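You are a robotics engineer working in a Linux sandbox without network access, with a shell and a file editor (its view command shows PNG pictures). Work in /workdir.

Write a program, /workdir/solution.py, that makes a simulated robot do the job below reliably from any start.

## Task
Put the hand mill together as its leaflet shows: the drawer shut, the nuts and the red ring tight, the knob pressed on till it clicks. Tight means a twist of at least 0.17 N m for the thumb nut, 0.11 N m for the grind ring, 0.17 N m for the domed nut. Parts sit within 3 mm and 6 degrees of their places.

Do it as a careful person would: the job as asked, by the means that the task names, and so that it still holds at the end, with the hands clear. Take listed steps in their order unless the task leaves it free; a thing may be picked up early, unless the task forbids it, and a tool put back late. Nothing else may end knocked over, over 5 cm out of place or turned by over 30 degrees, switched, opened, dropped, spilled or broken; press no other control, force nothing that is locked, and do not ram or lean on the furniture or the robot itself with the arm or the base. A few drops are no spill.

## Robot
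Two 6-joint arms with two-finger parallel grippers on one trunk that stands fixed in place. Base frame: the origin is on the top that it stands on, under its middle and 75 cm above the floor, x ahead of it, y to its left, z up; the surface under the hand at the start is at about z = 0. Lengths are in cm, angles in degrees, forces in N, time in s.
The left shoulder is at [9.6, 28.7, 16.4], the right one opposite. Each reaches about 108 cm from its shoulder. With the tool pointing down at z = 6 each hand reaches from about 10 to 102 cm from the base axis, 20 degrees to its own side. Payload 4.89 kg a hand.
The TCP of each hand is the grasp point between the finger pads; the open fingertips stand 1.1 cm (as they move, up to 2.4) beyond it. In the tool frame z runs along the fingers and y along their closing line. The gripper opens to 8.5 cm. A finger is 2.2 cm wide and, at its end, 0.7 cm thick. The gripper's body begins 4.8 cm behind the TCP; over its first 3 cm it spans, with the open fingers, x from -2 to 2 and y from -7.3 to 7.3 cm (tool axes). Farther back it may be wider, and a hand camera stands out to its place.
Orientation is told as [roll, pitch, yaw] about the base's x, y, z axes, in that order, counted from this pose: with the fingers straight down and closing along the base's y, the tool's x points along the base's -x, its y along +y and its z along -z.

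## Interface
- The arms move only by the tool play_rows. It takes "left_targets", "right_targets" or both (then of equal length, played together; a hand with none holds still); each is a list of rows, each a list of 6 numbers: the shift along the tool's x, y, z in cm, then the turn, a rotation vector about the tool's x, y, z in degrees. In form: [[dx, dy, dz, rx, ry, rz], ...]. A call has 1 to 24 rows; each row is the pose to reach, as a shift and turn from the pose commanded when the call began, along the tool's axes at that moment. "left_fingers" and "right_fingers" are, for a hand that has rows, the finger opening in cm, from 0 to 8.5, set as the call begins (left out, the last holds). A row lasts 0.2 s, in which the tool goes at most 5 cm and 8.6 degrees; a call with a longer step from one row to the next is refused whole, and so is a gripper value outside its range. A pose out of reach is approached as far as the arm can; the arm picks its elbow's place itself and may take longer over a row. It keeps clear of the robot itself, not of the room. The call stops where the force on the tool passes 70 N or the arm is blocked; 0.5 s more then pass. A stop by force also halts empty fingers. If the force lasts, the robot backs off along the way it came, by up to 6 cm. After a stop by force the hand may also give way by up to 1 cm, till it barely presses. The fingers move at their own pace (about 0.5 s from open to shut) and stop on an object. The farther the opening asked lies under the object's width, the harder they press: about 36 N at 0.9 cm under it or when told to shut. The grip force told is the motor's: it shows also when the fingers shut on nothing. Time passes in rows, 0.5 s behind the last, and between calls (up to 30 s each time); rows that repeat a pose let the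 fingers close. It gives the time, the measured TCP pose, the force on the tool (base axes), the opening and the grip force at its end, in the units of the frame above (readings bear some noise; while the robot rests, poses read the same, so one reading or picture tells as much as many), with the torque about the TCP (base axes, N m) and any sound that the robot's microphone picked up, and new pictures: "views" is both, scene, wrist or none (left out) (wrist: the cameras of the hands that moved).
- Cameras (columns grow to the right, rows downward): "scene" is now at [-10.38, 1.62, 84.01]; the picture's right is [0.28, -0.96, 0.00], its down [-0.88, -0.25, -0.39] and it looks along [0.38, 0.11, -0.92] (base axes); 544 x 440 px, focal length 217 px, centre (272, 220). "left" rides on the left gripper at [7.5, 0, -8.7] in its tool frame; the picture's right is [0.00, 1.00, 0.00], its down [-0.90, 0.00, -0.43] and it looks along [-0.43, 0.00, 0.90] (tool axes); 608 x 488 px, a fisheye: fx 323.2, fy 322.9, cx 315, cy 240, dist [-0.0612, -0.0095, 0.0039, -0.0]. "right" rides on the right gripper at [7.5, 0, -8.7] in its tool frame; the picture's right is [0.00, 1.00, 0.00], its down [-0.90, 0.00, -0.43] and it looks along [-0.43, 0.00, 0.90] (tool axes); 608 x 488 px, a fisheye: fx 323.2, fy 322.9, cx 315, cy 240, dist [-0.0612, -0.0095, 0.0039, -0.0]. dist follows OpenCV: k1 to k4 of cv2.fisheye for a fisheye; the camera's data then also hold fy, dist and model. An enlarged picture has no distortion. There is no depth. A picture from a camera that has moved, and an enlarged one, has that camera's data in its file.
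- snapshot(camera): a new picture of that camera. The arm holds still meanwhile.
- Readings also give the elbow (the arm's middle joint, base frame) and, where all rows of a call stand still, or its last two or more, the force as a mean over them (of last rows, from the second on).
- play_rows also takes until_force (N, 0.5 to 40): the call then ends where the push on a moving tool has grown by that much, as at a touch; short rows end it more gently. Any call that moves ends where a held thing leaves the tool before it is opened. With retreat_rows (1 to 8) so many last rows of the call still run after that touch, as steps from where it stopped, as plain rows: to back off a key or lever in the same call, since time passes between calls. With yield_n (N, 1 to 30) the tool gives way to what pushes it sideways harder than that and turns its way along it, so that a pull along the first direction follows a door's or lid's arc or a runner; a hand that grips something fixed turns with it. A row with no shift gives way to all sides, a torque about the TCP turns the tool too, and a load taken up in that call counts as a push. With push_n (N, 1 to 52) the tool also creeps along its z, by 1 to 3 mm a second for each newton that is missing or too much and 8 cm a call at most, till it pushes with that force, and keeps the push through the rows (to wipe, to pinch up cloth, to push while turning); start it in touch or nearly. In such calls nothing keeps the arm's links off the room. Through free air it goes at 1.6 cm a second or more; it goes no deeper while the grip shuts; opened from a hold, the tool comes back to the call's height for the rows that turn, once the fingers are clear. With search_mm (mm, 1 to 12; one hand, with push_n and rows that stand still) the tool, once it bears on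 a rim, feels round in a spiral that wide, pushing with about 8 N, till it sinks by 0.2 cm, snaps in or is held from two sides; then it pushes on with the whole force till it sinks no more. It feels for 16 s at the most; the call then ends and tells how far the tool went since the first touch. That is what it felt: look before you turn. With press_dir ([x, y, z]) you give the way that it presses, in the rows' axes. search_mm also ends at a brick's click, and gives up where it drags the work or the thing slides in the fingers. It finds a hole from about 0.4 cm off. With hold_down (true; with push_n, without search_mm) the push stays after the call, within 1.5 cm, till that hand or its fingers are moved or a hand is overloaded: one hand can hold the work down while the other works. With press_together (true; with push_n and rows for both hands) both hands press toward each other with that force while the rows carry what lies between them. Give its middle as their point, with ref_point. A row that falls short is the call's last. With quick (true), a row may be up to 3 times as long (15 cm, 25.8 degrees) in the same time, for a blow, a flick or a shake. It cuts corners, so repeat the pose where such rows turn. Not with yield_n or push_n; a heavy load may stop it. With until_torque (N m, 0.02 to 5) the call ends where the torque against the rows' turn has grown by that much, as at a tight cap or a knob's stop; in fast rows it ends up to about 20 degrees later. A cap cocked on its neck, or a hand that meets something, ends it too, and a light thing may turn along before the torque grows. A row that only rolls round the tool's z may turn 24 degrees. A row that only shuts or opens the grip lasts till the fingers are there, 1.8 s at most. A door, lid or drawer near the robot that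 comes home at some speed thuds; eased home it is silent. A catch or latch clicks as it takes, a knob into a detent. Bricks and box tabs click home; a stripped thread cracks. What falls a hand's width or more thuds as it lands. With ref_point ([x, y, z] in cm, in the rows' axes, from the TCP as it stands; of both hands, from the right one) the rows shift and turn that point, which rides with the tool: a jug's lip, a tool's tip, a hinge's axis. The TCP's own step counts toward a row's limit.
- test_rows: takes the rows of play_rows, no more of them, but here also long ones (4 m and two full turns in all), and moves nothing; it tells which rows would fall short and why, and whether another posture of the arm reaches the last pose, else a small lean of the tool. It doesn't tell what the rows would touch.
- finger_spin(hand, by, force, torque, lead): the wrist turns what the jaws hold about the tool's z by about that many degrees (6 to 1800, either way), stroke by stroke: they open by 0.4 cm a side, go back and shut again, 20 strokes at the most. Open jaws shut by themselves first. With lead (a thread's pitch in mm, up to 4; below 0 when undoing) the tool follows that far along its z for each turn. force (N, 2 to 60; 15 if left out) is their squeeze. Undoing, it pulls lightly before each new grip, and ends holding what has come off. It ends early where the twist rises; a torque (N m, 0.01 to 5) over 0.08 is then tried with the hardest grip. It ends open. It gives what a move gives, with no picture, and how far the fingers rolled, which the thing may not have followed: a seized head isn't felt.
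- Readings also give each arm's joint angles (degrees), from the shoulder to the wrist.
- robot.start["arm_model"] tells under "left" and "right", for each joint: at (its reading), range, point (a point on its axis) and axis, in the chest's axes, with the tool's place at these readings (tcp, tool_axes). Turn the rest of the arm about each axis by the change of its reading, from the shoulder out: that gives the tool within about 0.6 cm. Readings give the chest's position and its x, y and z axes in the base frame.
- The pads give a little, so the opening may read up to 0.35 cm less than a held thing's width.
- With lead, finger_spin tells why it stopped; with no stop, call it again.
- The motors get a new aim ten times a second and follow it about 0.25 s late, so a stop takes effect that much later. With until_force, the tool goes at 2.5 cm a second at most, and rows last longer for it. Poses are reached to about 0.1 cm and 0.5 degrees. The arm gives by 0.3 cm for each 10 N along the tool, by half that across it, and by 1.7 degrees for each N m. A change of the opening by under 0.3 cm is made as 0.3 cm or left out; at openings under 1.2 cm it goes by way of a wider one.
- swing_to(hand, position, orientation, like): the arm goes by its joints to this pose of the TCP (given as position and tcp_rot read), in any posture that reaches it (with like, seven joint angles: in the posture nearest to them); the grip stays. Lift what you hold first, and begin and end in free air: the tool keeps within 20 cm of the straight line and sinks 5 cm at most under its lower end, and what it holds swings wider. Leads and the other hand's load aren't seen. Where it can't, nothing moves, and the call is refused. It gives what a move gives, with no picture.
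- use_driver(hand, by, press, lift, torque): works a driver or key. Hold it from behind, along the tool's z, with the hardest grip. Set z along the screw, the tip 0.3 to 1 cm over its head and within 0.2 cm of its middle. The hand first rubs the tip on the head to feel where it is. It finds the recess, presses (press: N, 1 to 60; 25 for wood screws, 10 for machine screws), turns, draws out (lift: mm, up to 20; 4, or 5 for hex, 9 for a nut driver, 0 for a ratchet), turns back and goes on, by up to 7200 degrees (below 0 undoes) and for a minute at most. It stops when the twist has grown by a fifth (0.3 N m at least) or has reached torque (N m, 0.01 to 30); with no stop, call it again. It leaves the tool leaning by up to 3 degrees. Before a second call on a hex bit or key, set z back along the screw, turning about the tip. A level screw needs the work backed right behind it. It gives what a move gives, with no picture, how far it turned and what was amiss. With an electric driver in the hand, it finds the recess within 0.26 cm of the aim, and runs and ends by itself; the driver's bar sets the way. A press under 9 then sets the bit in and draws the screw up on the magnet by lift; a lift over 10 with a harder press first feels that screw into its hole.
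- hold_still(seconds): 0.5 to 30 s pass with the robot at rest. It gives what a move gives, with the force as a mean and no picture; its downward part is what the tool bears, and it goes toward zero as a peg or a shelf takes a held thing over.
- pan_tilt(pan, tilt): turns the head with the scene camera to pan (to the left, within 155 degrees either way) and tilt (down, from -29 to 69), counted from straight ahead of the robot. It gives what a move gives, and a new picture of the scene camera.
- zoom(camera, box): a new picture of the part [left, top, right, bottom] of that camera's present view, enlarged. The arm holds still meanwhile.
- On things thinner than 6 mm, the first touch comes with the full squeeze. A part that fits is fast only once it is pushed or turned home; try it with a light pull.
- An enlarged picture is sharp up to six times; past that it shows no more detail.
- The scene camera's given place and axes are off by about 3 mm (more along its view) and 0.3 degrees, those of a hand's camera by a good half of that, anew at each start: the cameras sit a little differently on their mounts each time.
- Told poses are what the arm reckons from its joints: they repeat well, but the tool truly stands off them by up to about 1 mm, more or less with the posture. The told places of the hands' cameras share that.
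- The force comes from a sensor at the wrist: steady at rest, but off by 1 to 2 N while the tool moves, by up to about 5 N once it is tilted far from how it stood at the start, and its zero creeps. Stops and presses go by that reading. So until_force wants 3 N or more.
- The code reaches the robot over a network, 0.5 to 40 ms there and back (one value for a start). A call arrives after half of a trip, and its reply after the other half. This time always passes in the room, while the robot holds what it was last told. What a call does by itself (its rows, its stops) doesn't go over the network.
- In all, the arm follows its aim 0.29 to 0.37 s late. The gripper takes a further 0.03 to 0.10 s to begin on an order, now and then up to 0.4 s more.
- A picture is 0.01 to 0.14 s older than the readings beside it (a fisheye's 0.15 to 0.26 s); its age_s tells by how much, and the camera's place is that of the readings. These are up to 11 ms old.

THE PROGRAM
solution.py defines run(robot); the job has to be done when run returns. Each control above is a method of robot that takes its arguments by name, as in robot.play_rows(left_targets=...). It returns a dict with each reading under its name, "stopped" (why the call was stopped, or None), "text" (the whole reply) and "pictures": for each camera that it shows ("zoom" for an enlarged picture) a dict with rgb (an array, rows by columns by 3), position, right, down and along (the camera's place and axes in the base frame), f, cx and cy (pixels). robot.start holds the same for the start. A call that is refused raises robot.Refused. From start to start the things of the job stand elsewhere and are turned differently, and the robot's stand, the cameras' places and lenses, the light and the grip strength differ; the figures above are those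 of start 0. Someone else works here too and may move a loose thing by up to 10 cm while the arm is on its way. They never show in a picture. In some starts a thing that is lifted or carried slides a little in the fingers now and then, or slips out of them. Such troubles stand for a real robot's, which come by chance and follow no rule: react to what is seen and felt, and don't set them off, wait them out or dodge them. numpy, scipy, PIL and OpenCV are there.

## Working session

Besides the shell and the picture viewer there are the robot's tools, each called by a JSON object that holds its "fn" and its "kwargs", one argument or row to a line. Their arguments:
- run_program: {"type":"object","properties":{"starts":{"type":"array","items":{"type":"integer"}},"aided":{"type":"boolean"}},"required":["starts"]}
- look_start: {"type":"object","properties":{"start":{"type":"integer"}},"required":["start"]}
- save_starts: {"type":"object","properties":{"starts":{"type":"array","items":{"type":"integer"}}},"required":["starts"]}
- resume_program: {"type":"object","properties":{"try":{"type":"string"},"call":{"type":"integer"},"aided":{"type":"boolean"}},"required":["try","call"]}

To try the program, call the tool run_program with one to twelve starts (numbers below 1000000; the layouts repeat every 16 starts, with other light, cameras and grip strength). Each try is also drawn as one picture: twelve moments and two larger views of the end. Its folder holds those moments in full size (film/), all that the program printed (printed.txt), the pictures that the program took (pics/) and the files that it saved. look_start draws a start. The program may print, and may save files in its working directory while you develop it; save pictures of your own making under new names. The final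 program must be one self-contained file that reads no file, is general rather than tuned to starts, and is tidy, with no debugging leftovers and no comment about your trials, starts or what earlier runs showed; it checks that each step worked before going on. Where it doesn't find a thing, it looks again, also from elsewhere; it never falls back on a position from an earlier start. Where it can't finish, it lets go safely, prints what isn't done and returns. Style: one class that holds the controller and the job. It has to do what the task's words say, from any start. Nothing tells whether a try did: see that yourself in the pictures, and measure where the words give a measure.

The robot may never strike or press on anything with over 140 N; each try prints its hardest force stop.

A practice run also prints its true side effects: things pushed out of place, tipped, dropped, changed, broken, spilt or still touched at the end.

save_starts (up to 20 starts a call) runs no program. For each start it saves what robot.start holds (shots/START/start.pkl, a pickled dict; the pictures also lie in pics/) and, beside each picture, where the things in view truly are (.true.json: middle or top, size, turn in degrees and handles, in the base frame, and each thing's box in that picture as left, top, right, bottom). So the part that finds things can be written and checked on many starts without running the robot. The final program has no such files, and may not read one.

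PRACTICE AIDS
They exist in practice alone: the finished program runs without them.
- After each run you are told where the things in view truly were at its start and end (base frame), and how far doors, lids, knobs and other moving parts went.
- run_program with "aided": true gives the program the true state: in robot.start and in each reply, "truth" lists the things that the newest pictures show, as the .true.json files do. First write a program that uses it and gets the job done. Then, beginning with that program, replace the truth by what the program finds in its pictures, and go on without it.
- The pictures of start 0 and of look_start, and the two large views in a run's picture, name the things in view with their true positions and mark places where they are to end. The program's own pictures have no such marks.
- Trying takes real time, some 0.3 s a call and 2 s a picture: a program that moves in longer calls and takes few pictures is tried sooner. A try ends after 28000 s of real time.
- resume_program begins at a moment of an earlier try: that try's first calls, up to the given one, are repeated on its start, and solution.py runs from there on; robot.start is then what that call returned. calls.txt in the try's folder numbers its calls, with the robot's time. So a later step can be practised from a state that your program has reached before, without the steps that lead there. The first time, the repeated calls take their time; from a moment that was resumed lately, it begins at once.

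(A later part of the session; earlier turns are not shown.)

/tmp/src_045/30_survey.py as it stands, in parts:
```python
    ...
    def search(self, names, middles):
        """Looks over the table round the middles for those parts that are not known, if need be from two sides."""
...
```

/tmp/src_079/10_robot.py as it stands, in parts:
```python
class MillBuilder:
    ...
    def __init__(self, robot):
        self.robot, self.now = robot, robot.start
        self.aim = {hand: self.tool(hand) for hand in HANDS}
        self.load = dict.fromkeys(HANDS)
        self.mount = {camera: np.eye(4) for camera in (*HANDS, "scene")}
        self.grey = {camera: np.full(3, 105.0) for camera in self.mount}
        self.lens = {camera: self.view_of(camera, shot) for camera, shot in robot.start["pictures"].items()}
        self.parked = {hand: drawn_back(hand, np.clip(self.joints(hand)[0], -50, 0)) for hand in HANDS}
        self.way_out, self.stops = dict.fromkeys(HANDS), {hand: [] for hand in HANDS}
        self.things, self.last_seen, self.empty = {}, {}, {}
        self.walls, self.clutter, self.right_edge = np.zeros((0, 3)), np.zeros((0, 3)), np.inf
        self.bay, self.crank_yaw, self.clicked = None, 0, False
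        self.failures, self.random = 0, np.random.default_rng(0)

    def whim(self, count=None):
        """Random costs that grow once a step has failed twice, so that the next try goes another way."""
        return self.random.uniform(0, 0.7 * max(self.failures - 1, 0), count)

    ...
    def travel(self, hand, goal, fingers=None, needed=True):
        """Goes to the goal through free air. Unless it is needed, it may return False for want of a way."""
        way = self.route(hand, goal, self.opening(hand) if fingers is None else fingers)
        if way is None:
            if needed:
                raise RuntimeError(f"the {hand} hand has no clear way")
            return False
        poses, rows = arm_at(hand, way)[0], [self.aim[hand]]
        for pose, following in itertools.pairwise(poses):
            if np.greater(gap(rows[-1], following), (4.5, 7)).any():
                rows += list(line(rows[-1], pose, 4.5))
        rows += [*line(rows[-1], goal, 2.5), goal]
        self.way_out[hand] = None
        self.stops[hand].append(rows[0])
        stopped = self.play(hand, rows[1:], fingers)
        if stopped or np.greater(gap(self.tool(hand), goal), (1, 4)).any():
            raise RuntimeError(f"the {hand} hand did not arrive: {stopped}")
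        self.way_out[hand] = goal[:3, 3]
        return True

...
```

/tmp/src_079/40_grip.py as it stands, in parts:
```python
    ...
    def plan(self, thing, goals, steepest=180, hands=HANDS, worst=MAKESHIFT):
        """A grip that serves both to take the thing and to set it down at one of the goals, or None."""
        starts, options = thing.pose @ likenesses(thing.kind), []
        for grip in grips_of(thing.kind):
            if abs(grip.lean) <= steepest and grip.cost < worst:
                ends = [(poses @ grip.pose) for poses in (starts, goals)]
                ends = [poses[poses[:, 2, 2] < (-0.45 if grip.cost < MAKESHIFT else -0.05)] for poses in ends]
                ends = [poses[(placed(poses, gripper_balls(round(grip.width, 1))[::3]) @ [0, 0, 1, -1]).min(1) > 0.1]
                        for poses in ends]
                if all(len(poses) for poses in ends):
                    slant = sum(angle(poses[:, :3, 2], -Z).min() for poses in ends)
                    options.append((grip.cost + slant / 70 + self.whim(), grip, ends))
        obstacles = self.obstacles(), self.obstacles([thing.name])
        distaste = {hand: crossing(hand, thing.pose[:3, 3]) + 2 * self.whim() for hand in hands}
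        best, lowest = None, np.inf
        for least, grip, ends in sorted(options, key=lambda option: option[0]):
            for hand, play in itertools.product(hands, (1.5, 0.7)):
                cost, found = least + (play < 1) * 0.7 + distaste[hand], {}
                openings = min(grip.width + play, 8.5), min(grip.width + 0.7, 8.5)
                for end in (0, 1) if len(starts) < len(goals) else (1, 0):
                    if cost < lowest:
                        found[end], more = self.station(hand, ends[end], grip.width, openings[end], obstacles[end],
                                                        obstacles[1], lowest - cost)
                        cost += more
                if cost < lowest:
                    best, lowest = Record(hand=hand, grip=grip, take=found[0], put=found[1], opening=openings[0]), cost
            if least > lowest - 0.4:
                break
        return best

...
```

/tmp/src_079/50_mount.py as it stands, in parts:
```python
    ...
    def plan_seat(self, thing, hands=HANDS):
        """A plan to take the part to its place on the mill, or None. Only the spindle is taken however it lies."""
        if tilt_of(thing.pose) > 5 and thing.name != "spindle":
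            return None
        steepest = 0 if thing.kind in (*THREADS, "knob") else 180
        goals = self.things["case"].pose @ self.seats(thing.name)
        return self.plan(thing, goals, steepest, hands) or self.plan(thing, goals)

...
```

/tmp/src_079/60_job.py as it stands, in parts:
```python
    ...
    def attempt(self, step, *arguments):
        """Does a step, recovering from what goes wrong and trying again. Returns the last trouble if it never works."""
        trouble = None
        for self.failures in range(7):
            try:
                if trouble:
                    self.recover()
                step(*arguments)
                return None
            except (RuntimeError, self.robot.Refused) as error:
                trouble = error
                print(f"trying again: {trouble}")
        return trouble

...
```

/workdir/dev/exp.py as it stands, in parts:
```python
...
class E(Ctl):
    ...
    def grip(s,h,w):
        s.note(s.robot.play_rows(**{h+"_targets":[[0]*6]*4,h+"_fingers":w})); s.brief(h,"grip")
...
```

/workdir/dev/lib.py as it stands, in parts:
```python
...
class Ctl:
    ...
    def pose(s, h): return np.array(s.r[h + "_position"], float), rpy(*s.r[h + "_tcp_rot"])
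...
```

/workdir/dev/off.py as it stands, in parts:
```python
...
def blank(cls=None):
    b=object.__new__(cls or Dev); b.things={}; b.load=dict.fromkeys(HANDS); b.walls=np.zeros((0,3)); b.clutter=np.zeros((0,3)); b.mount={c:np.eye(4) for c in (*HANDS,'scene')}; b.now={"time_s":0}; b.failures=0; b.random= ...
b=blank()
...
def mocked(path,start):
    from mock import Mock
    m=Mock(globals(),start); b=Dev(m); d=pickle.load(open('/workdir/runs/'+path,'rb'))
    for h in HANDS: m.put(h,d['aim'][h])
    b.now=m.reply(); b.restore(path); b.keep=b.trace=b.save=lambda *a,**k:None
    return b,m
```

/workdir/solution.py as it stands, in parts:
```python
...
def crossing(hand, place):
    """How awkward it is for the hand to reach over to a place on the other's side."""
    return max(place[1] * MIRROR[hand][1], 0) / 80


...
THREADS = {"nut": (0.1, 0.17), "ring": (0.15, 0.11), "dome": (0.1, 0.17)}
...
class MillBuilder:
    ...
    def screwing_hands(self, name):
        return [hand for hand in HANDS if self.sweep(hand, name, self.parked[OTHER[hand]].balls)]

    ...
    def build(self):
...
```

```bash
cd /workdir; sed -n 1,15p src/50_mount.py | cut -c1-125; sed -n 42,140p src/50_mount.py; sed -n 303,330p runs/079_start6017/calls.txt | tr '\n' ';'; grep -n "^PLACES" -A14 src/05_things.py; ls runs/079_start6017/dbg | tail -12
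```

```text
    # ---------------------------------------------------------------- bringing parts to the mill
    def seats(self, name):
        """The poses, in the case's axes, in which the part may come to rest on the mill."""
        x, height, above, _ = PLACES[name]
        yaw = self.crank_yaw if name in ("crank", "knob") else 0
        return frame(turn=yaw * Z) @ frame((x, 0, height + above)) @ likenesses(kind_of(name))

    def plan_seat(self, thing, hands=HANDS):
        """A plan to take the part to its place on the mill, or None. Only the spindle is taken however it lies."""
        if tilt_of(thing.pose) > 5 and thing.name != "spindle":
            return None
        steepest = 0 if thing.kind in (*THREADS, "knob") else 180
        goals = self.things["case"].pose @ self.seats(thing.name)
        return self.plan(thing, goals, steepest, hands) or self.plan(thing, goals)

        pose, share = self.fit(case.form, flat(case.pose), [view], give, reaches, screens)
        if share < 0.45:
            poses = [flat(case.pose) @ frame(turn=yaw * Z) for yaw in range(-18, 19, 2)]
            screens = self.screens("case", *PLACES)
            rough, = self.likeliest(case.form, poses, [view], screens, 0.12, grid_round((0, 0), 2.4, 0.2))
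            moved = self.fit(case.form, rough, [view], give, reaches[2:], screens)
            pose, share = moved if moved[1] > max(share + 0.1, 0.4) else (pose, share)
        self.trace("mill", case, [view], pose, share)
        if share < 0.25:
            self.forget(case)
            raise RuntimeError("the mill is not where it was")
        self.move_case(pose)
        if "spindle" in self.fitted():
            self.fit_spindle(view)

    def fit_spindle(self, view):
        """Sees how the spindle leans in its bushing. Once the bridge guides it, it can hardly lean."""
        spindle, guided = self.things["spindle"], "bridge" in self.fitted()
        upright = flat(self.things["case"].pose, PLACES["spindle"][1])
        give, reaches = (0.03, 0.03, 0.02, 1.5, 1.5, 0), (0.6, 0.4, 0.25, 0.15, 0.08, 0.06)[2 * guided:]
        pose, share = self.fit(spindle.form, upright, [view], give, reaches, self.screens("spindle"), about=0.5 * Z)
        self.trace("tip", spindle, [view], pose, share)
        if share > 0.3 and tilt_of(pose) < (0.8 if guided else 3):
            spindle.pose = pose
        elif guided:
            spindle.pose = upright

    def find_crank(self, hand):
        """Looks which way the crank points."""
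        crank, case = self.things["crank"], self.things["case"]
        view = self.picture(hand, carry(crank.pose, crank.form.corners))
        poses = [turned(crank.pose, yaw * Z, crank.pose[:3, 3]) for yaw in range(-20, 21)]
        pose, = self.likeliest(crank.form, poses, [view], self.screens("crank"), 0.08)
        give, reaches = (0.05, 0.05, 0.05, 0.3, 0.5, 3), (0.3, 0.2, 0.1, 0.06)
        pose, share = self.fit(crank.form, pose, [view], give, reaches, self.screens("crank"))
        self.trace("crank", crank, [view], pose, share)
        if share < 0.25:
            raise RuntimeError("the crank is not where it was")
        crank.pose, self.crank_yaw = pose, wrap(yaw_of(pose) - yaw_of(case.pose))

    def settle(self, hand, goal):
        """Lowers the held part to the goal. Where it bears on a rim, it is stirred under a light push, then made
        to feel round for its hole. Returns how far it stays above the goal."""
        left = self.lower(hand, goal)
        for stir, search in ((0.12 * heading(np.arange(0, 720, 60)), {}), ([0 * Z], {"search_mm": 3})):
            if left > 0.28:
                start = self.aim[hand]
                self.play(hand, [*(shifted(start, by) for by in stir), start], push_n=8, **search,
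                          press_dir=[float(v) for v in -start[2, :3]])
                self.brief(hand, "felt")
                drift = (self.aim[hand] - start)[:3, 3] * [1, 1, 0]
                goal, self.way_out[hand] = shifted(goal, drift), self.way_out[hand] + drift
                left = self.lower(hand, goal)
        return left

    def bring(self, name, hands=HANDS):
        """Takes the part and lowers it onto its place on the mill. Returns the hand, which still holds it."""
        thing, plan = self.ready(name, functools.partial(self.plan_seat, hands=hands))
        case, (_, _, above, entry) = self.things["case"], PLACES[name]
        hand, seat = plan.hand, inverse(case.pose) @ plan.put @ inverse(plan.grip.pose)
        self.say("plan", name, hand, "lean", plan.grip.lean, "cost", plan.grip.cost, show(plan.take), show(plan.put))
        self.take(thing, plan)
        for _ in range(2):
            top = shifted(case.pose @ seat, (entry - seat[2, 3]) * Z)
            self.find_mill(hand, shifted(top, 2 * Z) @ inverse(thing.grip), top[:3, 3])
            self.check_hold(hand)
            goal = case.pose @ seat
            if name == "knob":
                self.find_crank(hand)
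                goal[:2, 3] = carry(self.things["crank"].pose, (CRANK_ARM, 0, 2))[:2]
            top = shifted(goal, (entry + 0.4 - seat[2, 3]) * Z)
            if entry == SPINDLE_TIP:
                top[:2, 3] = carry(self.things["spindle"].pose, 12.8 * Z)[:2]
            self.travel(hand, shifted(top, Z) @ inverse(thing.grip))
            self.glide(hand, top @ inverse(thing.grip), 0.5)
            left = self.settle(hand, goal)
            astray = np.linalg.norm((self.tool(hand) @ thing.grip - goal)[:2, 3])
            deepest = 0.9 if name == "knob" else 0.3 if thing.kind in THREADS else 0.3 + above
            if -deepest < left < 0.28 and astray < 0.6:
                return hand
            self.back_out(hand)
        raise RuntimeError(f"the {name} does not go onto its place")

    def leave(self, hand, height):
        """Lets go of the part, which then sits at this height on the mill, and draws back."""
        thing = self.load[hand]
        self.let_go(hand)
        thing.pose, thing.fitted = flat(thing.pose, height), True
        self.back_out(hand)

    def sits(self, name, least):
        """Looks from up to three sides whether at least this share of the part's edges shows at its place
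        on the mill, and notes the part there if so. The crank may droop and swing a little."""
        case, form, views = self.things["case"], SHAPES[kind_of(name)], []
        seat, above = self.seats(name)[0], PLACES[name][2]
        swings = itertools.product(range(-8, 9, 2), (0, 4, 8, 12)) if name == "crank" else [(0, 0)]
        seats = [seat @ frame(turn=yaw * Z) @ frame(turn=droop * Y) for yaw, droop in swings]
        shifts = np.vstack([grid_round((0, 0), 0.25, 0.06) + up * Z for up in np.arange(-0.1 - above, 0.25, 0.1)])
        for _ in range(3):
303 717.6 s zoom;304 723.9 s play_rows;305 725.2 s play_rows;306 725.2 s zoom;307 725.4 s zoom;308 731.0 s play_rows;309 732.4 s play_rows;310 733.9 s play_rows;311 734.9 s hold_still;312 736.0 s play_rows;313 737.1 s hold_still;314 738.3 s play_rows;315 739.3 s hold_still;316 742.6 s play_rows;317 743.6 s play_rows;318 744.7 s hold_still;319 745.9 s play_rows;320 746.9 s hold_still;321 748.1 s play_rows;322 749.1 s hold_still;323 763.0 s play_rows;324 764.1 s play_rows;325 765.2 s hold_still;326 766.4 s play_rows;327 771.8 s play_rows;328 771.9 s zoom;329 773.5 s play_rows;330 774.6 s play_rows;66:PLACES = {"spindle": (0, 5.4, 0, BUSHING), "cone": (0, 6.6, 0.5, SPINDLE_TIP), "burr": (0, 6.6, 0.1, SPINDLE_TIP),
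67-          "hopper": (0, 7.6, 0, SPINDLE_TIP), "bridge": (0, POST_TOP, 0, SPINDLE_TIP),
68-          "first nut": (POST, 12.6, 0.6, POST_TIP), "second nut": (-POST, 12.6, 0.6, POST_TIP),
69-          "ring": (0, 12.7, 0.4, SPINDLE_TIP), "spring": (0, 14.1, 0, SPINDLE_TIP),
70-          "collar": (0, 15.25, 0, SPINDLE_TIP), "crank": (0, 16.25, 0.05, SPINDLE_TIP),
71-          "dome": (0, 17.0, 0.6, SPINDLE_TIP), "knob": (CRANK_ARM, 17.0, 0, 18.4)}
72-DRAWER_SHUT = frame((0, -0.28, FLOOR))
73-# The pitch of each thread, and the twist in N m that counts as tight.
74-THREADS = {"nut": (0.1, 0.17), "ring": (0.15, 0.11), "dome": (0.1, 0.17)}
75-MAKESHIFT = 2.0
76-REVERSIBLE = ("spring", "collar")
77-# The parts in the order of search, the most striking first, with the agreement of edges to be expected of each.
78-CLARITY = {"spindle": 0.5, "drawer": 1.6, "hopper": 1.5, "ring": 1.0, "bridge": 0.9, "crank": 0.7, "burr": 1.3,
79-           "knob": 0.55, "first nut": 0.7, "second nut": 0.7, "collar": 1.2, "cone": 0.9, "dome": 0.55, "spring": 0.75}
80-
233_527_calibrated_case.jpg
234_527_calibrated_case.jpg
235_527_calibrated_case.jpg
236_calibrated_case.pkl
237_544_calibrated_case.jpg
238_544_calibrated_case.jpg
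239_544_calibrated_case.jpg
240_calibrated_case.pkl
241_560_calibrated_case.jpg
242_560_calibrated_case.jpg
243_560_calibrated_case.jpg
244_calibrated_case.pkl
```

```bash
cd /workdir; python - <<'E'
def sub(p,a,b):
    s=open(p).read(); assert s.count(a)==1,a; open(p,'w').write(s.replace(a,b))
sub('src/50_mount.py',"if -deepest < left < 0.28 and astray < 0.6:","if -deepest < left < 0.28 and astray < (1.0 if thing.kind in THREADS else 0.6):")
sub('src/10_robot.py',"        self.failures, self.random = 0, np.random.default_rng(0)\n","        self.failures, self.blocked, self.random = 0, [], np.random.default_rng(0)\n")
sub('src/10_robot.py',"""            if needed:
                raise RuntimeError(f"the {hand} hand has no clear way")""","""            if needed:
                self.blocked.append(hand)
                raise RuntimeError(f"the {hand} hand has no clear way")""")
sub('src/40_grip.py',"""        distaste = {hand: crossing(hand, thing.pose[:3, 3]) + 2 * self.whim() for hand in hands}
""","""        distaste = {hand: crossing(hand, thing.pose[:3, 3]) + self.blocked.count(hand) + 2 * self.whim()
                    for hand in hands}
""")
sub('src/60_job.py',"""        trouble = None
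        for self.failures in range(7):""","""        trouble, self.blocked = None, []
        for self.failures in range(7):""")
E
sed -i 's/b.failures=0;/b.failures=0; b.blocked=[];/' dev/off.py
grep -n "blocked" src/* | cut -c1-140; python dev/final.py; diff /tmp/final_076.py solution.py | grep '^[<>]' | cut -c1-135
cat > /tmp/t2.py <<'E'
exec(open('/workdir/dev/off.py').read())
b,m=mocked('079_start6025/state_11.pkl',9)
t=b.things['second nut']
for blocked in ([],['left'],['left','left']):
    b.blocked=blocked; p=b.plan_seat(t,b.screwing_hands('second nut')); print(blocked,p.hand,p.grip.lean,b.screwing_hands('second nut'))
E
timeout 120 python /tmp/t2.py 2>&1 | tail -5; python /tmp/t1.py | head -3
```

```text
src/10_robot.py:16:        self.failures, self.blocked, self.random = 0, [], np.random.default_rng(0)
src/10_robot.py:173:                self.blocked.append(hand)
src/40_grip.py:35:        distaste = {hand: crossing(hand, thing.pose[:3, 3]) + self.blocked.count(hand) + 2 * self.whim()
src/60_job.py:115:        trouble, self.blocked = None, []
2336 lines; longest 120 over 120: 0
<     pan, lift, elbow, bend, nod, roll = np.radians(np.moveaxis(joints, -1, 0))[..., None]
>     _, lift, elbow, bend, nod, roll = np.radians(np.moveaxis(joints, -1, 0))[..., None]
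<         self.failures, self.random = 0, np.random.default_rng(0)
>         self.failures, self.blocked, self.random = 0, [], np.random.default_rng(0)
>                 self.blocked.append(hand)
<         distaste = {hand: crossing(hand, thing.pose[:3, 3]) + 2 * self.whim() for hand in hands}
>         distaste = {hand: crossing(hand, thing.pose[:3, 3]) + self.blocked.count(hand) + 2 * self.whim()
>                     for hand in hands}
<             if -deepest < left < 0.28 and astray < 0.6:
>             if -deepest < left < 0.28 and astray < (1.0 if thing.kind in THREADS else 0.6):
<             if stopped and (felt := self.tighten(hand, width, span, tight)):
>             if stopped and self.tighten(hand, width, span, tight):
<         Returns the greatest twist felt if that was enough."""
>         Returns whether the twist felt was enough."""
<         return max(felt) if max(felt) > tight + 0.025 else None
>         return max(felt) > tight + 0.025
<         trouble = None
>         trouble, self.blocked = None, []
[] left 30 ['left', 'right']
['left'] left 30 ['left', 'right']
['left', 'left'] right 45 ['left', 'right']
210 ok 11 zmin 37.6 end [42.2 64.3 44.9] 0.1
5010 ok 11 zmin 39.0 end [42.2 64.3 44.9] 0.1
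5042 ok 11 zmin 30.5 end [42.2 64.3 44.9] 0.1
```

```bash
cd /workdir; n=$(grep -n "held thing left" runs/079_start6021/log.txt | head -1 | cut -d: -f1); sed -n "$((n-3)),$((n+75))p" runs/079_start6021/log.txt | grep -v "still there" | cut -c1-215 | head -56
```

```text
#169 497s/712 plan drawer left lean 0 [13.68 -13.31 4.84 y109.9 t179.9] [40.83 15.43 6.03 y-36.7 t180.0]
#171 504s/715 last look drawer [18.70 -14.46 -0.04 y-160.1 t0.1] share 0.79 moved [-0.    0.   -0.03] [-0.09 -0.02  0.01] | true err [0.02 0.11 0.05] yaw -160 tilt 0
#176 513s/719 in hand drawer [18.70 -14.54 6.48 y-159.9 t0.5] share 0.70 moved [-0.01  0.01  0.  ] [-0.12 -0.39 -0.12] | true err [0.02 0.08 0.04] yaw -160 tilt 0
  STOP 177 play_rows stopped in row 6 (left hand): the held thing left the tool; the commanded pose is now the measured one
trying again: the left hand did not arrive: stopped in row 6 (left hand): the held thing left the tool; the commanded pose is now the measured one
#190 542s/738 candidates drawer [22.44 -12.98 0.00 y-51.6 t0.0] 0.21 [38.57 -5.34 1.40 y-88.7 t0.0] 0.14 [29.58 -7.18 1.40 y-50.4 t0.0] 0.12 [38.83 -17.09 1.40 y169.8 t0.0] 0.09
#190 542s/805 tumbled drawer [23.49 -12.92 0.90 y-139.6 t8.6] 0.7379783928875003 | true err [-0.03  0.13  0.01] yaw -140 tilt 8
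#196 586s/862 judge drawer 2 l [23.45 -12.92 0.96 y-139.8 t8.6] score 1.28 lead 0.72 colour -0.08 | true err [-0.    0.13 -0.04] yaw -140 tilt 8
#201 615s/906 judge drawer 2 l [23.44 -12.91 0.92 y-139.7 t8.5] score 1.36 lead 0.68 colour -0.10 | true err [ 0.01  0.11 -0.01] yaw -140 tilt 8
#206 645s/944 judge drawer 2 l [39.15 -5.42 1.40 y-0.0 t0.1] score 0.07 lead 0.01 colour 0.08 | true err [-16.55  -5.78  -0.59] yaw -140 tilt 8
#211 673s/981 judge drawer 2 l [31.68 -7.52 4.40 y46.1 t63.6] score 0.04 lead 0.34 colour 0.09 | true err [-8.33 -2.84 -2.59] yaw -140 tilt 8
#230 744s/1012 candidates drawer [39.06 -17.46 1.40 y178.8 t0.0] 0.15 [21.37 -11.99 -0.00 y111.1 t0.0] 0.13 [30.67 -4.43 1.40 y9.5 t0.0] 0.08 [41.90 61.19 0.00 y175.2 t0.0] 0.07
#234 754s/1035 judge drawer 2 l [37.36 -13.15 9.06 y74.4 t128.1] score 0.05 lead 0.24 colour 0.22 | true err [-12.77   0.68  -5.84] yaw -140 tilt 8
#239 782s/1064 judge drawer 2 l [23.47 -12.90 0.95 y-139.7 t8.5] score 1.39 lead 0.92 colour -0.05 | true err [-0.02  0.11 -0.03] yaw -140 tilt 8
#244 808s/1110 judge drawer 2 l [31.77 -2.51 7.81 y-14.8 t105.1] score 0.05 lead 0.03 colour 0.15 | true err [-9.81 -7.93 -4.01] yaw -140 tilt 8
#249 840s/1139 judge drawer 2 l [37.66 57.50 10.02 y89.9 t117.3] score 0.14 lead 0.33 colour 0.22 | true err [-14.16 -71.28  -6.45] yaw -140 tilt 8
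#264 889s/1162 candidates drawer [23.20 -11.98 -0.00 y155.3 t0.0] 0.19 [38.96 -14.92 1.40 y-177.5 t0.0] 0.17 [30.56 -5.77 1.40 y17.8 t0.0] 0.14 [39.88 -5.31 1.40 y-9.1 t0.0] 0.11
#269 902s/1188 judge drawer 2 l [23.46 -12.91 0.99 y-139.8 t8.4] score 1.31 lead 0.99 colour -0.06 | true err [-0.01  0.13 -0.08] yaw -140 tilt 8
#274 926s/1209 judge drawer 2 l [39.23 -17.89 6.95 y69.2 t80.5] score 0.10 lead 0.26 colour -0.01 | true err [-17.53   7.67  -4.5 ] yaw -140 tilt 8
#278 943s/1230 judge drawer 2 l [31.03 -4.76 4.24 y82.3 t79.5] score 0.10 lead 0.01 colour 0.07 | true err [-9.32 -9.2  -1.9 ] yaw -140 tilt 8
#282 963s/1254 judge drawer 2 l [39.41 -4.43 9.71 y104.6 t86.8] score 0.18 lead 0.18 colour -0.04 | true err [-18.71  -8.55  -6.93] yaw -140 tilt 8
trying again: the drawer is nowhere to be seen
#294 1004s/1269 candidates drawer [22.91 -13.04 0.00 y-141.3 t0.0] 0.27 [38.62 -17.39 1.40 y180.0 t0.0] 0.11 [41.84 -5.12 1.40 y-85.8 t0.0] 0.09 [31.40 -5.65 1.40 y19.7 t0.0] 0.09
#294 1004s/1292 tumbled drawer [36.49 -13.09 5.05 y55.8 t53.7] 0.016431888997363572 | true err [-15.76   1.66  -2.99] yaw -140 tilt 8
#299 1038s/1319 judge drawer 2 r [38.44 -12.91 7.27 y-95.9 t75.5] score 0.18 lead 1.57 colour -0.01 | true err [-17.45   0.36  -5.82] yaw -140 tilt 8
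#304 1065s/1343 judge drawer 2 r [36.04 -2.72 5.51 y90.1 t115.1] score 0.08 lead 0.11 colour 0.17 | true err [-12.55  -7.67  -2.01] yaw -140 tilt 8
#311 1100s/1370 judge drawer 2 l [30.29 -17.12 3.75 y-84.9 t60.9] score 0.09 lead 0.54 colour -0.04 | true err [-6.79  6.69 -1.93] yaw -140 tilt 8
#315 1124s/1389 judge drawer 2 l [31.43 -18.78 6.19 y83.4 t126.7] score 0.02 lead 0.12 colour 0.10 | true err [-7.93  5.13 -2.41] yaw -140 tilt 8
#333 1194s/1413 candidates drawer [21.08 -11.75 0.00 y128.0 t0.0] 0.11 [31.69 -5.21 1.40 y17.9 t0.0] 0.09 [35.53 60.94 0.00 y90.2 t0.0] 0.09 [40.88 -4.12 1.40 y-69.5 t0.0] 0.08
#338 1207s/1430 judge drawer 2 l [35.41 -10.25 6.93 y-39.2 t55.6] score 0.04 lead 0.35 colour 0.06 | true err [-14.15  -1.03  -5.61] yaw -140 tilt 8
#342 1228s/1447 judge drawer 2 l [30.34 65.50 9.44 y-167.7 t137.7] score 0.04 lead 0.08 colour 0.23 | true err [ -9.12 -76.72  -5.44] yaw -140 tilt 8
#348 1253s/1467 judge drawer 2 r [38.27 -9.60 7.35 y-146.0 t74.4] score 0.10 lead 0.04 colour 0.03 | true err [-17.44  -3.4   -5.31] yaw -140 tilt 8
#353 1276s/1487 judge drawer 2 r [36.60 -21.45 8.84 y-89.6 t154.6] score 0.10 lead 0.09 colour 0.17 | true err [-15.07   8.58  -4.51] yaw -140 tilt 8
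#367 1319s/1505 candidates drawer [23.07 -12.02 0.00 y152.5 t0.0] 0.16 [30.65 -5.77 1.40 y19.0 t0.0] 0.12 [38.85 -2.71 1.40 y-175.8 t0.0] 0.11 [32.87 -22.29 0.00 y32.4 t0.0] 0.09
#372 1332s/1523 judge drawer 2 l [41.48 -4.08 7.31 y91.2 t113.2] score 0.04 lead 0.13 colour 0.08 | true err [-16.79  -7.99  -4.67] yaw -140 tilt 8
#376 1354s/1540 judge drawer 2 l [37.73 -15.19 7.28 y-89.9 t42.6] score 0.05 lead 0.13 colour 0.06 | true err [-15.53   2.26  -6.46] yaw -140 tilt 8
#382 1382s/1561 judge drawer 2 l [41.38 57.96 9.71 y-0.1 t159.0] score 0.05 lead 0.01 colour 0.28 | true err [-18.78 -71.58  -5.57] yaw -140 tilt 8
#387 1409s/1583 judge drawer 2 l [34.63 -15.59 5.28 y4.9 t56.0] score 0.03 lead 0.43 colour 0.13 | true err [-12.16   5.56  -2.9 ] yaw -140 tilt 8
trying again: the drawer is nowhere to be seen
#400 1448s/1596 candidates drawer [22.91 -12.82 -0.00 y-144.6 t0.0] 0.27 [37.66 -5.53 1.40 y-84.8 t0.0] 0.12 [37.98 -17.06 1.40 y168.6 t0.0] 0.10 [44.87 -6.62 -0.00 y-17.2 t0.0] 0.10
#400 1448s/1615 tumbled drawer [23.60 -13.14 1.10 y40.2 t7.8] 0.3695245484667604 | true err [-1.32  1.72 -0.36] yaw -140 tilt 8
#404 1477s/1634 judge drawer 2 r [38.75 -9.53 6.42 y98.1 t76.7] score 0.10 lead 0.17 colour 0.14 | true err [-18.16  -3.04  -3.39] yaw -140 tilt 8
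#408 1497s/1653 judge drawer 2 r [31.51 -3.27 5.90 y-0.8 t98.1] score 0.40 lead 0.41 colour 0.13 | true err [ -9.01 -10.83  -3.81] yaw -140 tilt 8
#413 1522s/1673 judge drawer 2 r [39.32 -2.16 8.39 y90.4 t142.1] score 0.09 lead 0.23 colour 0.26 | true err [-14.98  -9.47  -4.63] yaw -140 tilt 8
#418 1544s/1693 judge drawer 2 r [39.05 -5.74 7.30 y-137.0 t81.2] score 0.08 lead 0.25 colour -0.07 | true err [-18.29  -7.27  -5.02] yaw -140 tilt 8
#435 1602s/1712 candidates drawer [38.99 -17.32 1.40 y-179.1 t0.0] 0.15 [21.05 -13.01 -0.00 y-81.6 t0.0] 0.14 [38.55 -5.27 1.40 y-90.3 t0.0] 0.12 [29.77 -7.48 1.40 y-39.8 t0.0] 0.07
#440 1617s/1728 judge drawer 2 r [35.30 -19.65 6.18 y-93.1 t100.3] score 0.22 lead 0.22 colour 0.03 | true err [-13.61   9.41  -3.15] yaw -140 tilt 8
#445 1641s/1746 judge drawer 2 r [42.32 -12.16 5.87 y151.8 t104.4] score 0.08 lead 0.05 colour 0.11 | true err [-17.87   0.96  -2.82] yaw -140 tilt 8
#450 1666s/1765 judge drawer 2 r [38.69 -17.13 3.63 y88.0 t60.5] score 0.08 lead 0.27 colour 0.02 | true err [-17.01   6.68  -1.84] yaw -140 tilt 8
#456 1698s/1787 judge drawer 2 l [23.43 -12.92 0.97 y-139.7 t8.4] score 1.12 lead 1.08 colour 0.00 | true err [ 0.01  0.12 -0.06] yaw -140 tilt 8
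#469 1736s/1800 candidates drawer [22.99 -12.01 0.00 y150.9 t0.0] 0.20 [30.79 -5.58 1.40 y-0.3 t0.0] 0.16 [45.64 -6.40 -0.00 y-25.9 t0.0] 0.08 [35.73 -16.02 1.40 y-139.2 t0.0] 0.08
#474 1751s/1815 judge drawer 2 l [41.48 64.02 7.22 y-80.5 t61.3] score 0.05 lead 0.34 colour 0.09 | true err [-17.98 -74.43  -5.37] yaw -140 tilt 8
#479 1773s/1831 judge drawer 2 r [36.51 -7.18 3.50 y5.5 t44.5] score 0.10 lead 0.36 colour 0.11 | true err [-15.28  -4.03  -2.11] yaw -140 tilt 8
#483 1790s/1848 judge drawer 2 r [38.27 -15.65 5.11 y-91.3 t69.1] score 0.05 lead 0.46 colour -0.03 | true err [-17.11   3.45  -3.92] yaw -140 tilt 8
#487 1810s/1868 judge drawer 2 r [35.26 -18.29 5.39 y83.1 t82.1] score 0.16 lead 0.40 colour 0.07 | true err [-13.57   8.06  -2.94] yaw -140 tilt 8
trying again: the drawer is nowhere to be seen
```

```bash
cd /workdir; grep -n "def recognise" -B22 -A34 src/25_find.py | cut -d- -f2- | cut -c1-125; grep -n "def judge" -A10 dev/tail.py | cut -c1-260; grep -h "judge drawer" runs/079_start6021/log.txt | awk '$0 ~ /score 1\./' | cut -c1-150 | tail -4
```

```text
                if carry(pose, form.corners)[:, 2].min() > -0.4:
                    found.append((self.agreement(form, pose, views, screens, 0)[0] * share / 0.55, pose))
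            found.sort(key=lambda one: -one[0])
            if stage % 2:
                changes = [frame(centre, turn) for turn in Rotation.create_group("O").as_matrix()]
            else:
                changes = [frame(centre + 0.6 * reaches[0] * step[:3], 12 * step[3:])
                           for step in self.random.normal(size=(20, 6))]
            starts = [pose @ change @ frame(-centre) for _, pose in found[:2] for change in changes]
        return found[:10]

    def propped(self, name, pose):
        """Whether a round part lies on the table on a side that it can rest on, or has a known thing to lean on."""
        kind, points = kind_of(name), carry(pose, SHAPES[kind_of(name)].cloud)
        return (any(abs(tilt_of(pose) - side) < 8 for side in sides_of(kind)) and points[:, 2].min() < 0.2
                or self.obstacles([name]).query(points)[0].min() < 0.45)

    def lacks_bore(self, pose, view):
        """Whether the view is bright where it should look into the dark bore in a part's underside."""
        slant = angle(-pose[:3, 2], view.pose[:3, 3] - pose[:3, 3])
        return 20 < slant < 60 and sample(self.layer(view, 0), project(view, pose[None, None, :3, 3])).mean() > 0.6

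194:    def recognise(self, name, views, guess):
        """How the thing near the guess lies, from close views: its pose, how well edges and colours bear
        that out, and its lead over any other way to lie."""
        kind, form, screens, found = kind_of(name), SHAPES[kind_of(name)], self.screens(name), []
        top = "case" if guess[2, 3] > DECK / 2 else "drawer" if self.support(guess[:3, 3], "drawer") else "board"
        for poses, loose in self.postures(kind, guess, top):
            shifts = np.vstack([grid_round((0, 0), 1.2 + form.size / 9, 0.1) + up * Z for up in (0, 0.2)[:1 + loose]])
            spin = 0 if kind in BANDS and not loose else 5
            give = (0.3, 0.3, 0.3, 10, 10, spin) if loose else (0.3, 0.3, 0.02, 0.1, 0.1, spin)
            for pose in self.likeliest(form, poses, views, screens, 0.04, shifts, 3 if len(poses) > 5 else 1):
                pose, _ = self.fit(form, pose, views, give, (0.15, 0.1, 0.1, 0.07, 0.06), screens, about=form.middle)
                score = self.agreement(form, pose, views, screens, 0)[0] * (0.88 if loose or tilt_of(pose) > 5 else 1)
                if loose and kind in BANDS and not self.propped(name, pose):
                    score *= 0.75
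                lean = abs(wrap(tilt_of(pose), 180)) if loose else 90
                if kind in ("dome", "knob"):
                    score *= 0.75 ** sum(self.lacks_bore(pose, view) for view in views) * (0.85 if lean < 25 else 1)
                if kind not in BANDS or lean > 12:
                    found.append((score, tidied(kind, pose)))
        if self.failures and form.size > 3 and max(score for score, _ in found) < 0.8 * CLARITY[name]:
            found += [(score, tidied(kind, pose))
                      for score, pose in self.tumbled(name, views, carry(guess, form.middle), form.size / 2, guess)]
        score, pose = max(found, key=lambda one: one[0])
        axis = 0 if kind in ("drawer", "crank") else 2
        rivals = [other for other, rival in found if angle(rival[:3, axis], pose[:3, axis]) > 20]
        probes = probes_of(kind, max(tilts_of(kind), key=lambda tilt: frame(turn=tilt)[2, :3] @ pose[2, :3]))
        colour = self.resemblance(probes, pose[None], views, [self.open_map(view, name, top) for view in views])[0]
        if kind == "spindle" and tilt_of(pose) < 10:
            colour = 0.4
        return Record(pose=pose, credit=score / CLARITY[name] * max(colour, 0) ** 0.25,
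                      score=score / CLARITY[name], colour=colour,  # dev
                      lead=1 - max(rivals, default=0) / max(score, 0.01))

61:    def judge(self, name, views, guess, f):
62-        self.say("judge", name, len(views), views[0].camera[0], show(f.pose), f"score {f.score:.2f} lead {f.lead:.2f} colour {f.colour:.2f}", self.nearest_truth(kind_of(name), f.pose))
63-        for v in views[-2 if len(views) == 2 else -1:]: self.draw(v, [(SHAPES[kind_of(name)], f.pose, self.screens(name))], "judge " + name)
64-        self.keep("judge " + name, views, name=name, guess=guess, found=f, truth=getattr(self, "truth", None))
65-    first = 0; last = 99
66-    def skip(self, number, what):
67-        if not self.first <= number <= self.last: return True
68-        self.save(str(number)); self.say("STEP", number, what)
69-    def save(self, tag):
70-        state = {k: v for k, v in self.__dict__.items() if k not in ("robot", "now", "truth", "first", "last", "t0")}; state["lens"] = {k: Record(**{**vars(v), "layers": {}}) for k, v in self.lens.items()}
71-        pickle.dump(state, open(f"state_{tag}.pkl", "wb"))
#269 902s/1188 judge drawer 2 l [23.46 -12.91 0.99 y-139.8 t8.4] score 1.31 lead 0.99 colour -0.06 | true err [-0.01  0.13 -0.08] yaw -140 tilt 8
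#456 1698s/1787 judge drawer 2 l [23.43 -12.92 0.97 y-139.7 t8.4] score 1.12 lead 1.08 colour 0.00 | true err [ 0.01  0.12 -0.06] yaw -140 tilt 8
#549 2068s/2041 judge drawer 2 l [23.45 -12.90 0.92 y-139.7 t8.5] score 1.33 lead 0.82 colour -0.10 | true err [ 0.    0.11 -0.  ] yaw -140 tilt 8
#562 2134s/2087 judge drawer 2 l [23.47 -12.88 0.92 y-139.8 t8.5] score 1.31 lead 1.05 colour -0.06 | true err [-0.01  0.09 -0.01] yaw -140 tilt 8
```

```bash
cd /workdir; python - <<'E'
import glob,re,numpy as np
T,F=[],[]
for p in glob.glob('runs/0[5-7]*/log.txt'):
    for r in open(p):
        m=re.search(r'judge drawer .* score ([-\d.]+) lead [-\d.]+ colour ([-\d.]+) \| true err \[([^\]]*)\]',r)
        if m:
            s,c=float(m[1]),float(m[2]); e=np.linalg.norm(np.array(m[3].split(),float))
            (T if e<0.8 else F).append((s,c,p.split('/')[1],round(e,1)))
print(len(T),len(F))
print('false, colour<0.1:',sorted([f for f in F if f[1]<0.1],reverse=True)[:6])
print('true, colour<0.1:',sorted([t for t in T if t[1]<0.1])[:12])
E
python - <<'E'
def sub(p,a,b):
    s=open(p).read(); assert s.count(a)==1,a; open(p,'w').write(s.replace(a,b))
sub('/workdir/src/25_find.py',"""            colour = 0.4
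""","""            colour = 0.4
        elif kind == "drawer":
            colour = max(colour, 0.1)  # its wood does not stand out from the board's
""")
E
python dev/final.py; grep -n "its wood" solution.py; rm -rf /tmp/src_080; cp -r src /tmp/src_080; cp solution.py /tmp/final_080.py
```

```text
112 67
false, colour<0.1: [(0.22, 0.03, '079_start6021', np.float64(16.8)), (0.18, -0.01, '079_start6021', np.float64(18.4)), (0.18, -0.04, '079_start6021', np.float64(21.7)), (0.16, 0.07, '079_start6021', np.float64(16.1)), (0.14, 0.09, '079_start6021', np.float64(4.6)), (0.13, -0.05, '079_start6021', np.float64(72.2))]
true, colour<0.1: [(0.98, 0.08, '079_start6021', np.float64(0.1)), (1.12, 0.0, '079_start6021', np.float64(0.1)), (1.28, -0.08, '079_start6021', np.float64(0.1)), (1.31, -0.06, '079_start6021', np.float64(0.1)), (1.31, -0.06, '079_start6021', np.float64(0.2)), (1.33, -0.1, '079_start6021', np.float64(0.1)), (1.36, -0.1, '079_start6021', np.float64(0.1)), (1.39, -0.05, '079_start6021', np.float64(0.1))]
2338 lines; longest 120 over 120: 0
1286:            colour = max(colour, 0.1)  # its wood does not stand out from the board's
```

```bash
cd /workdir
cmp solution.py /tmp/final_080.py && echo final; ls runs | grep -c "start70[01]"
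```

```text
final
0
```

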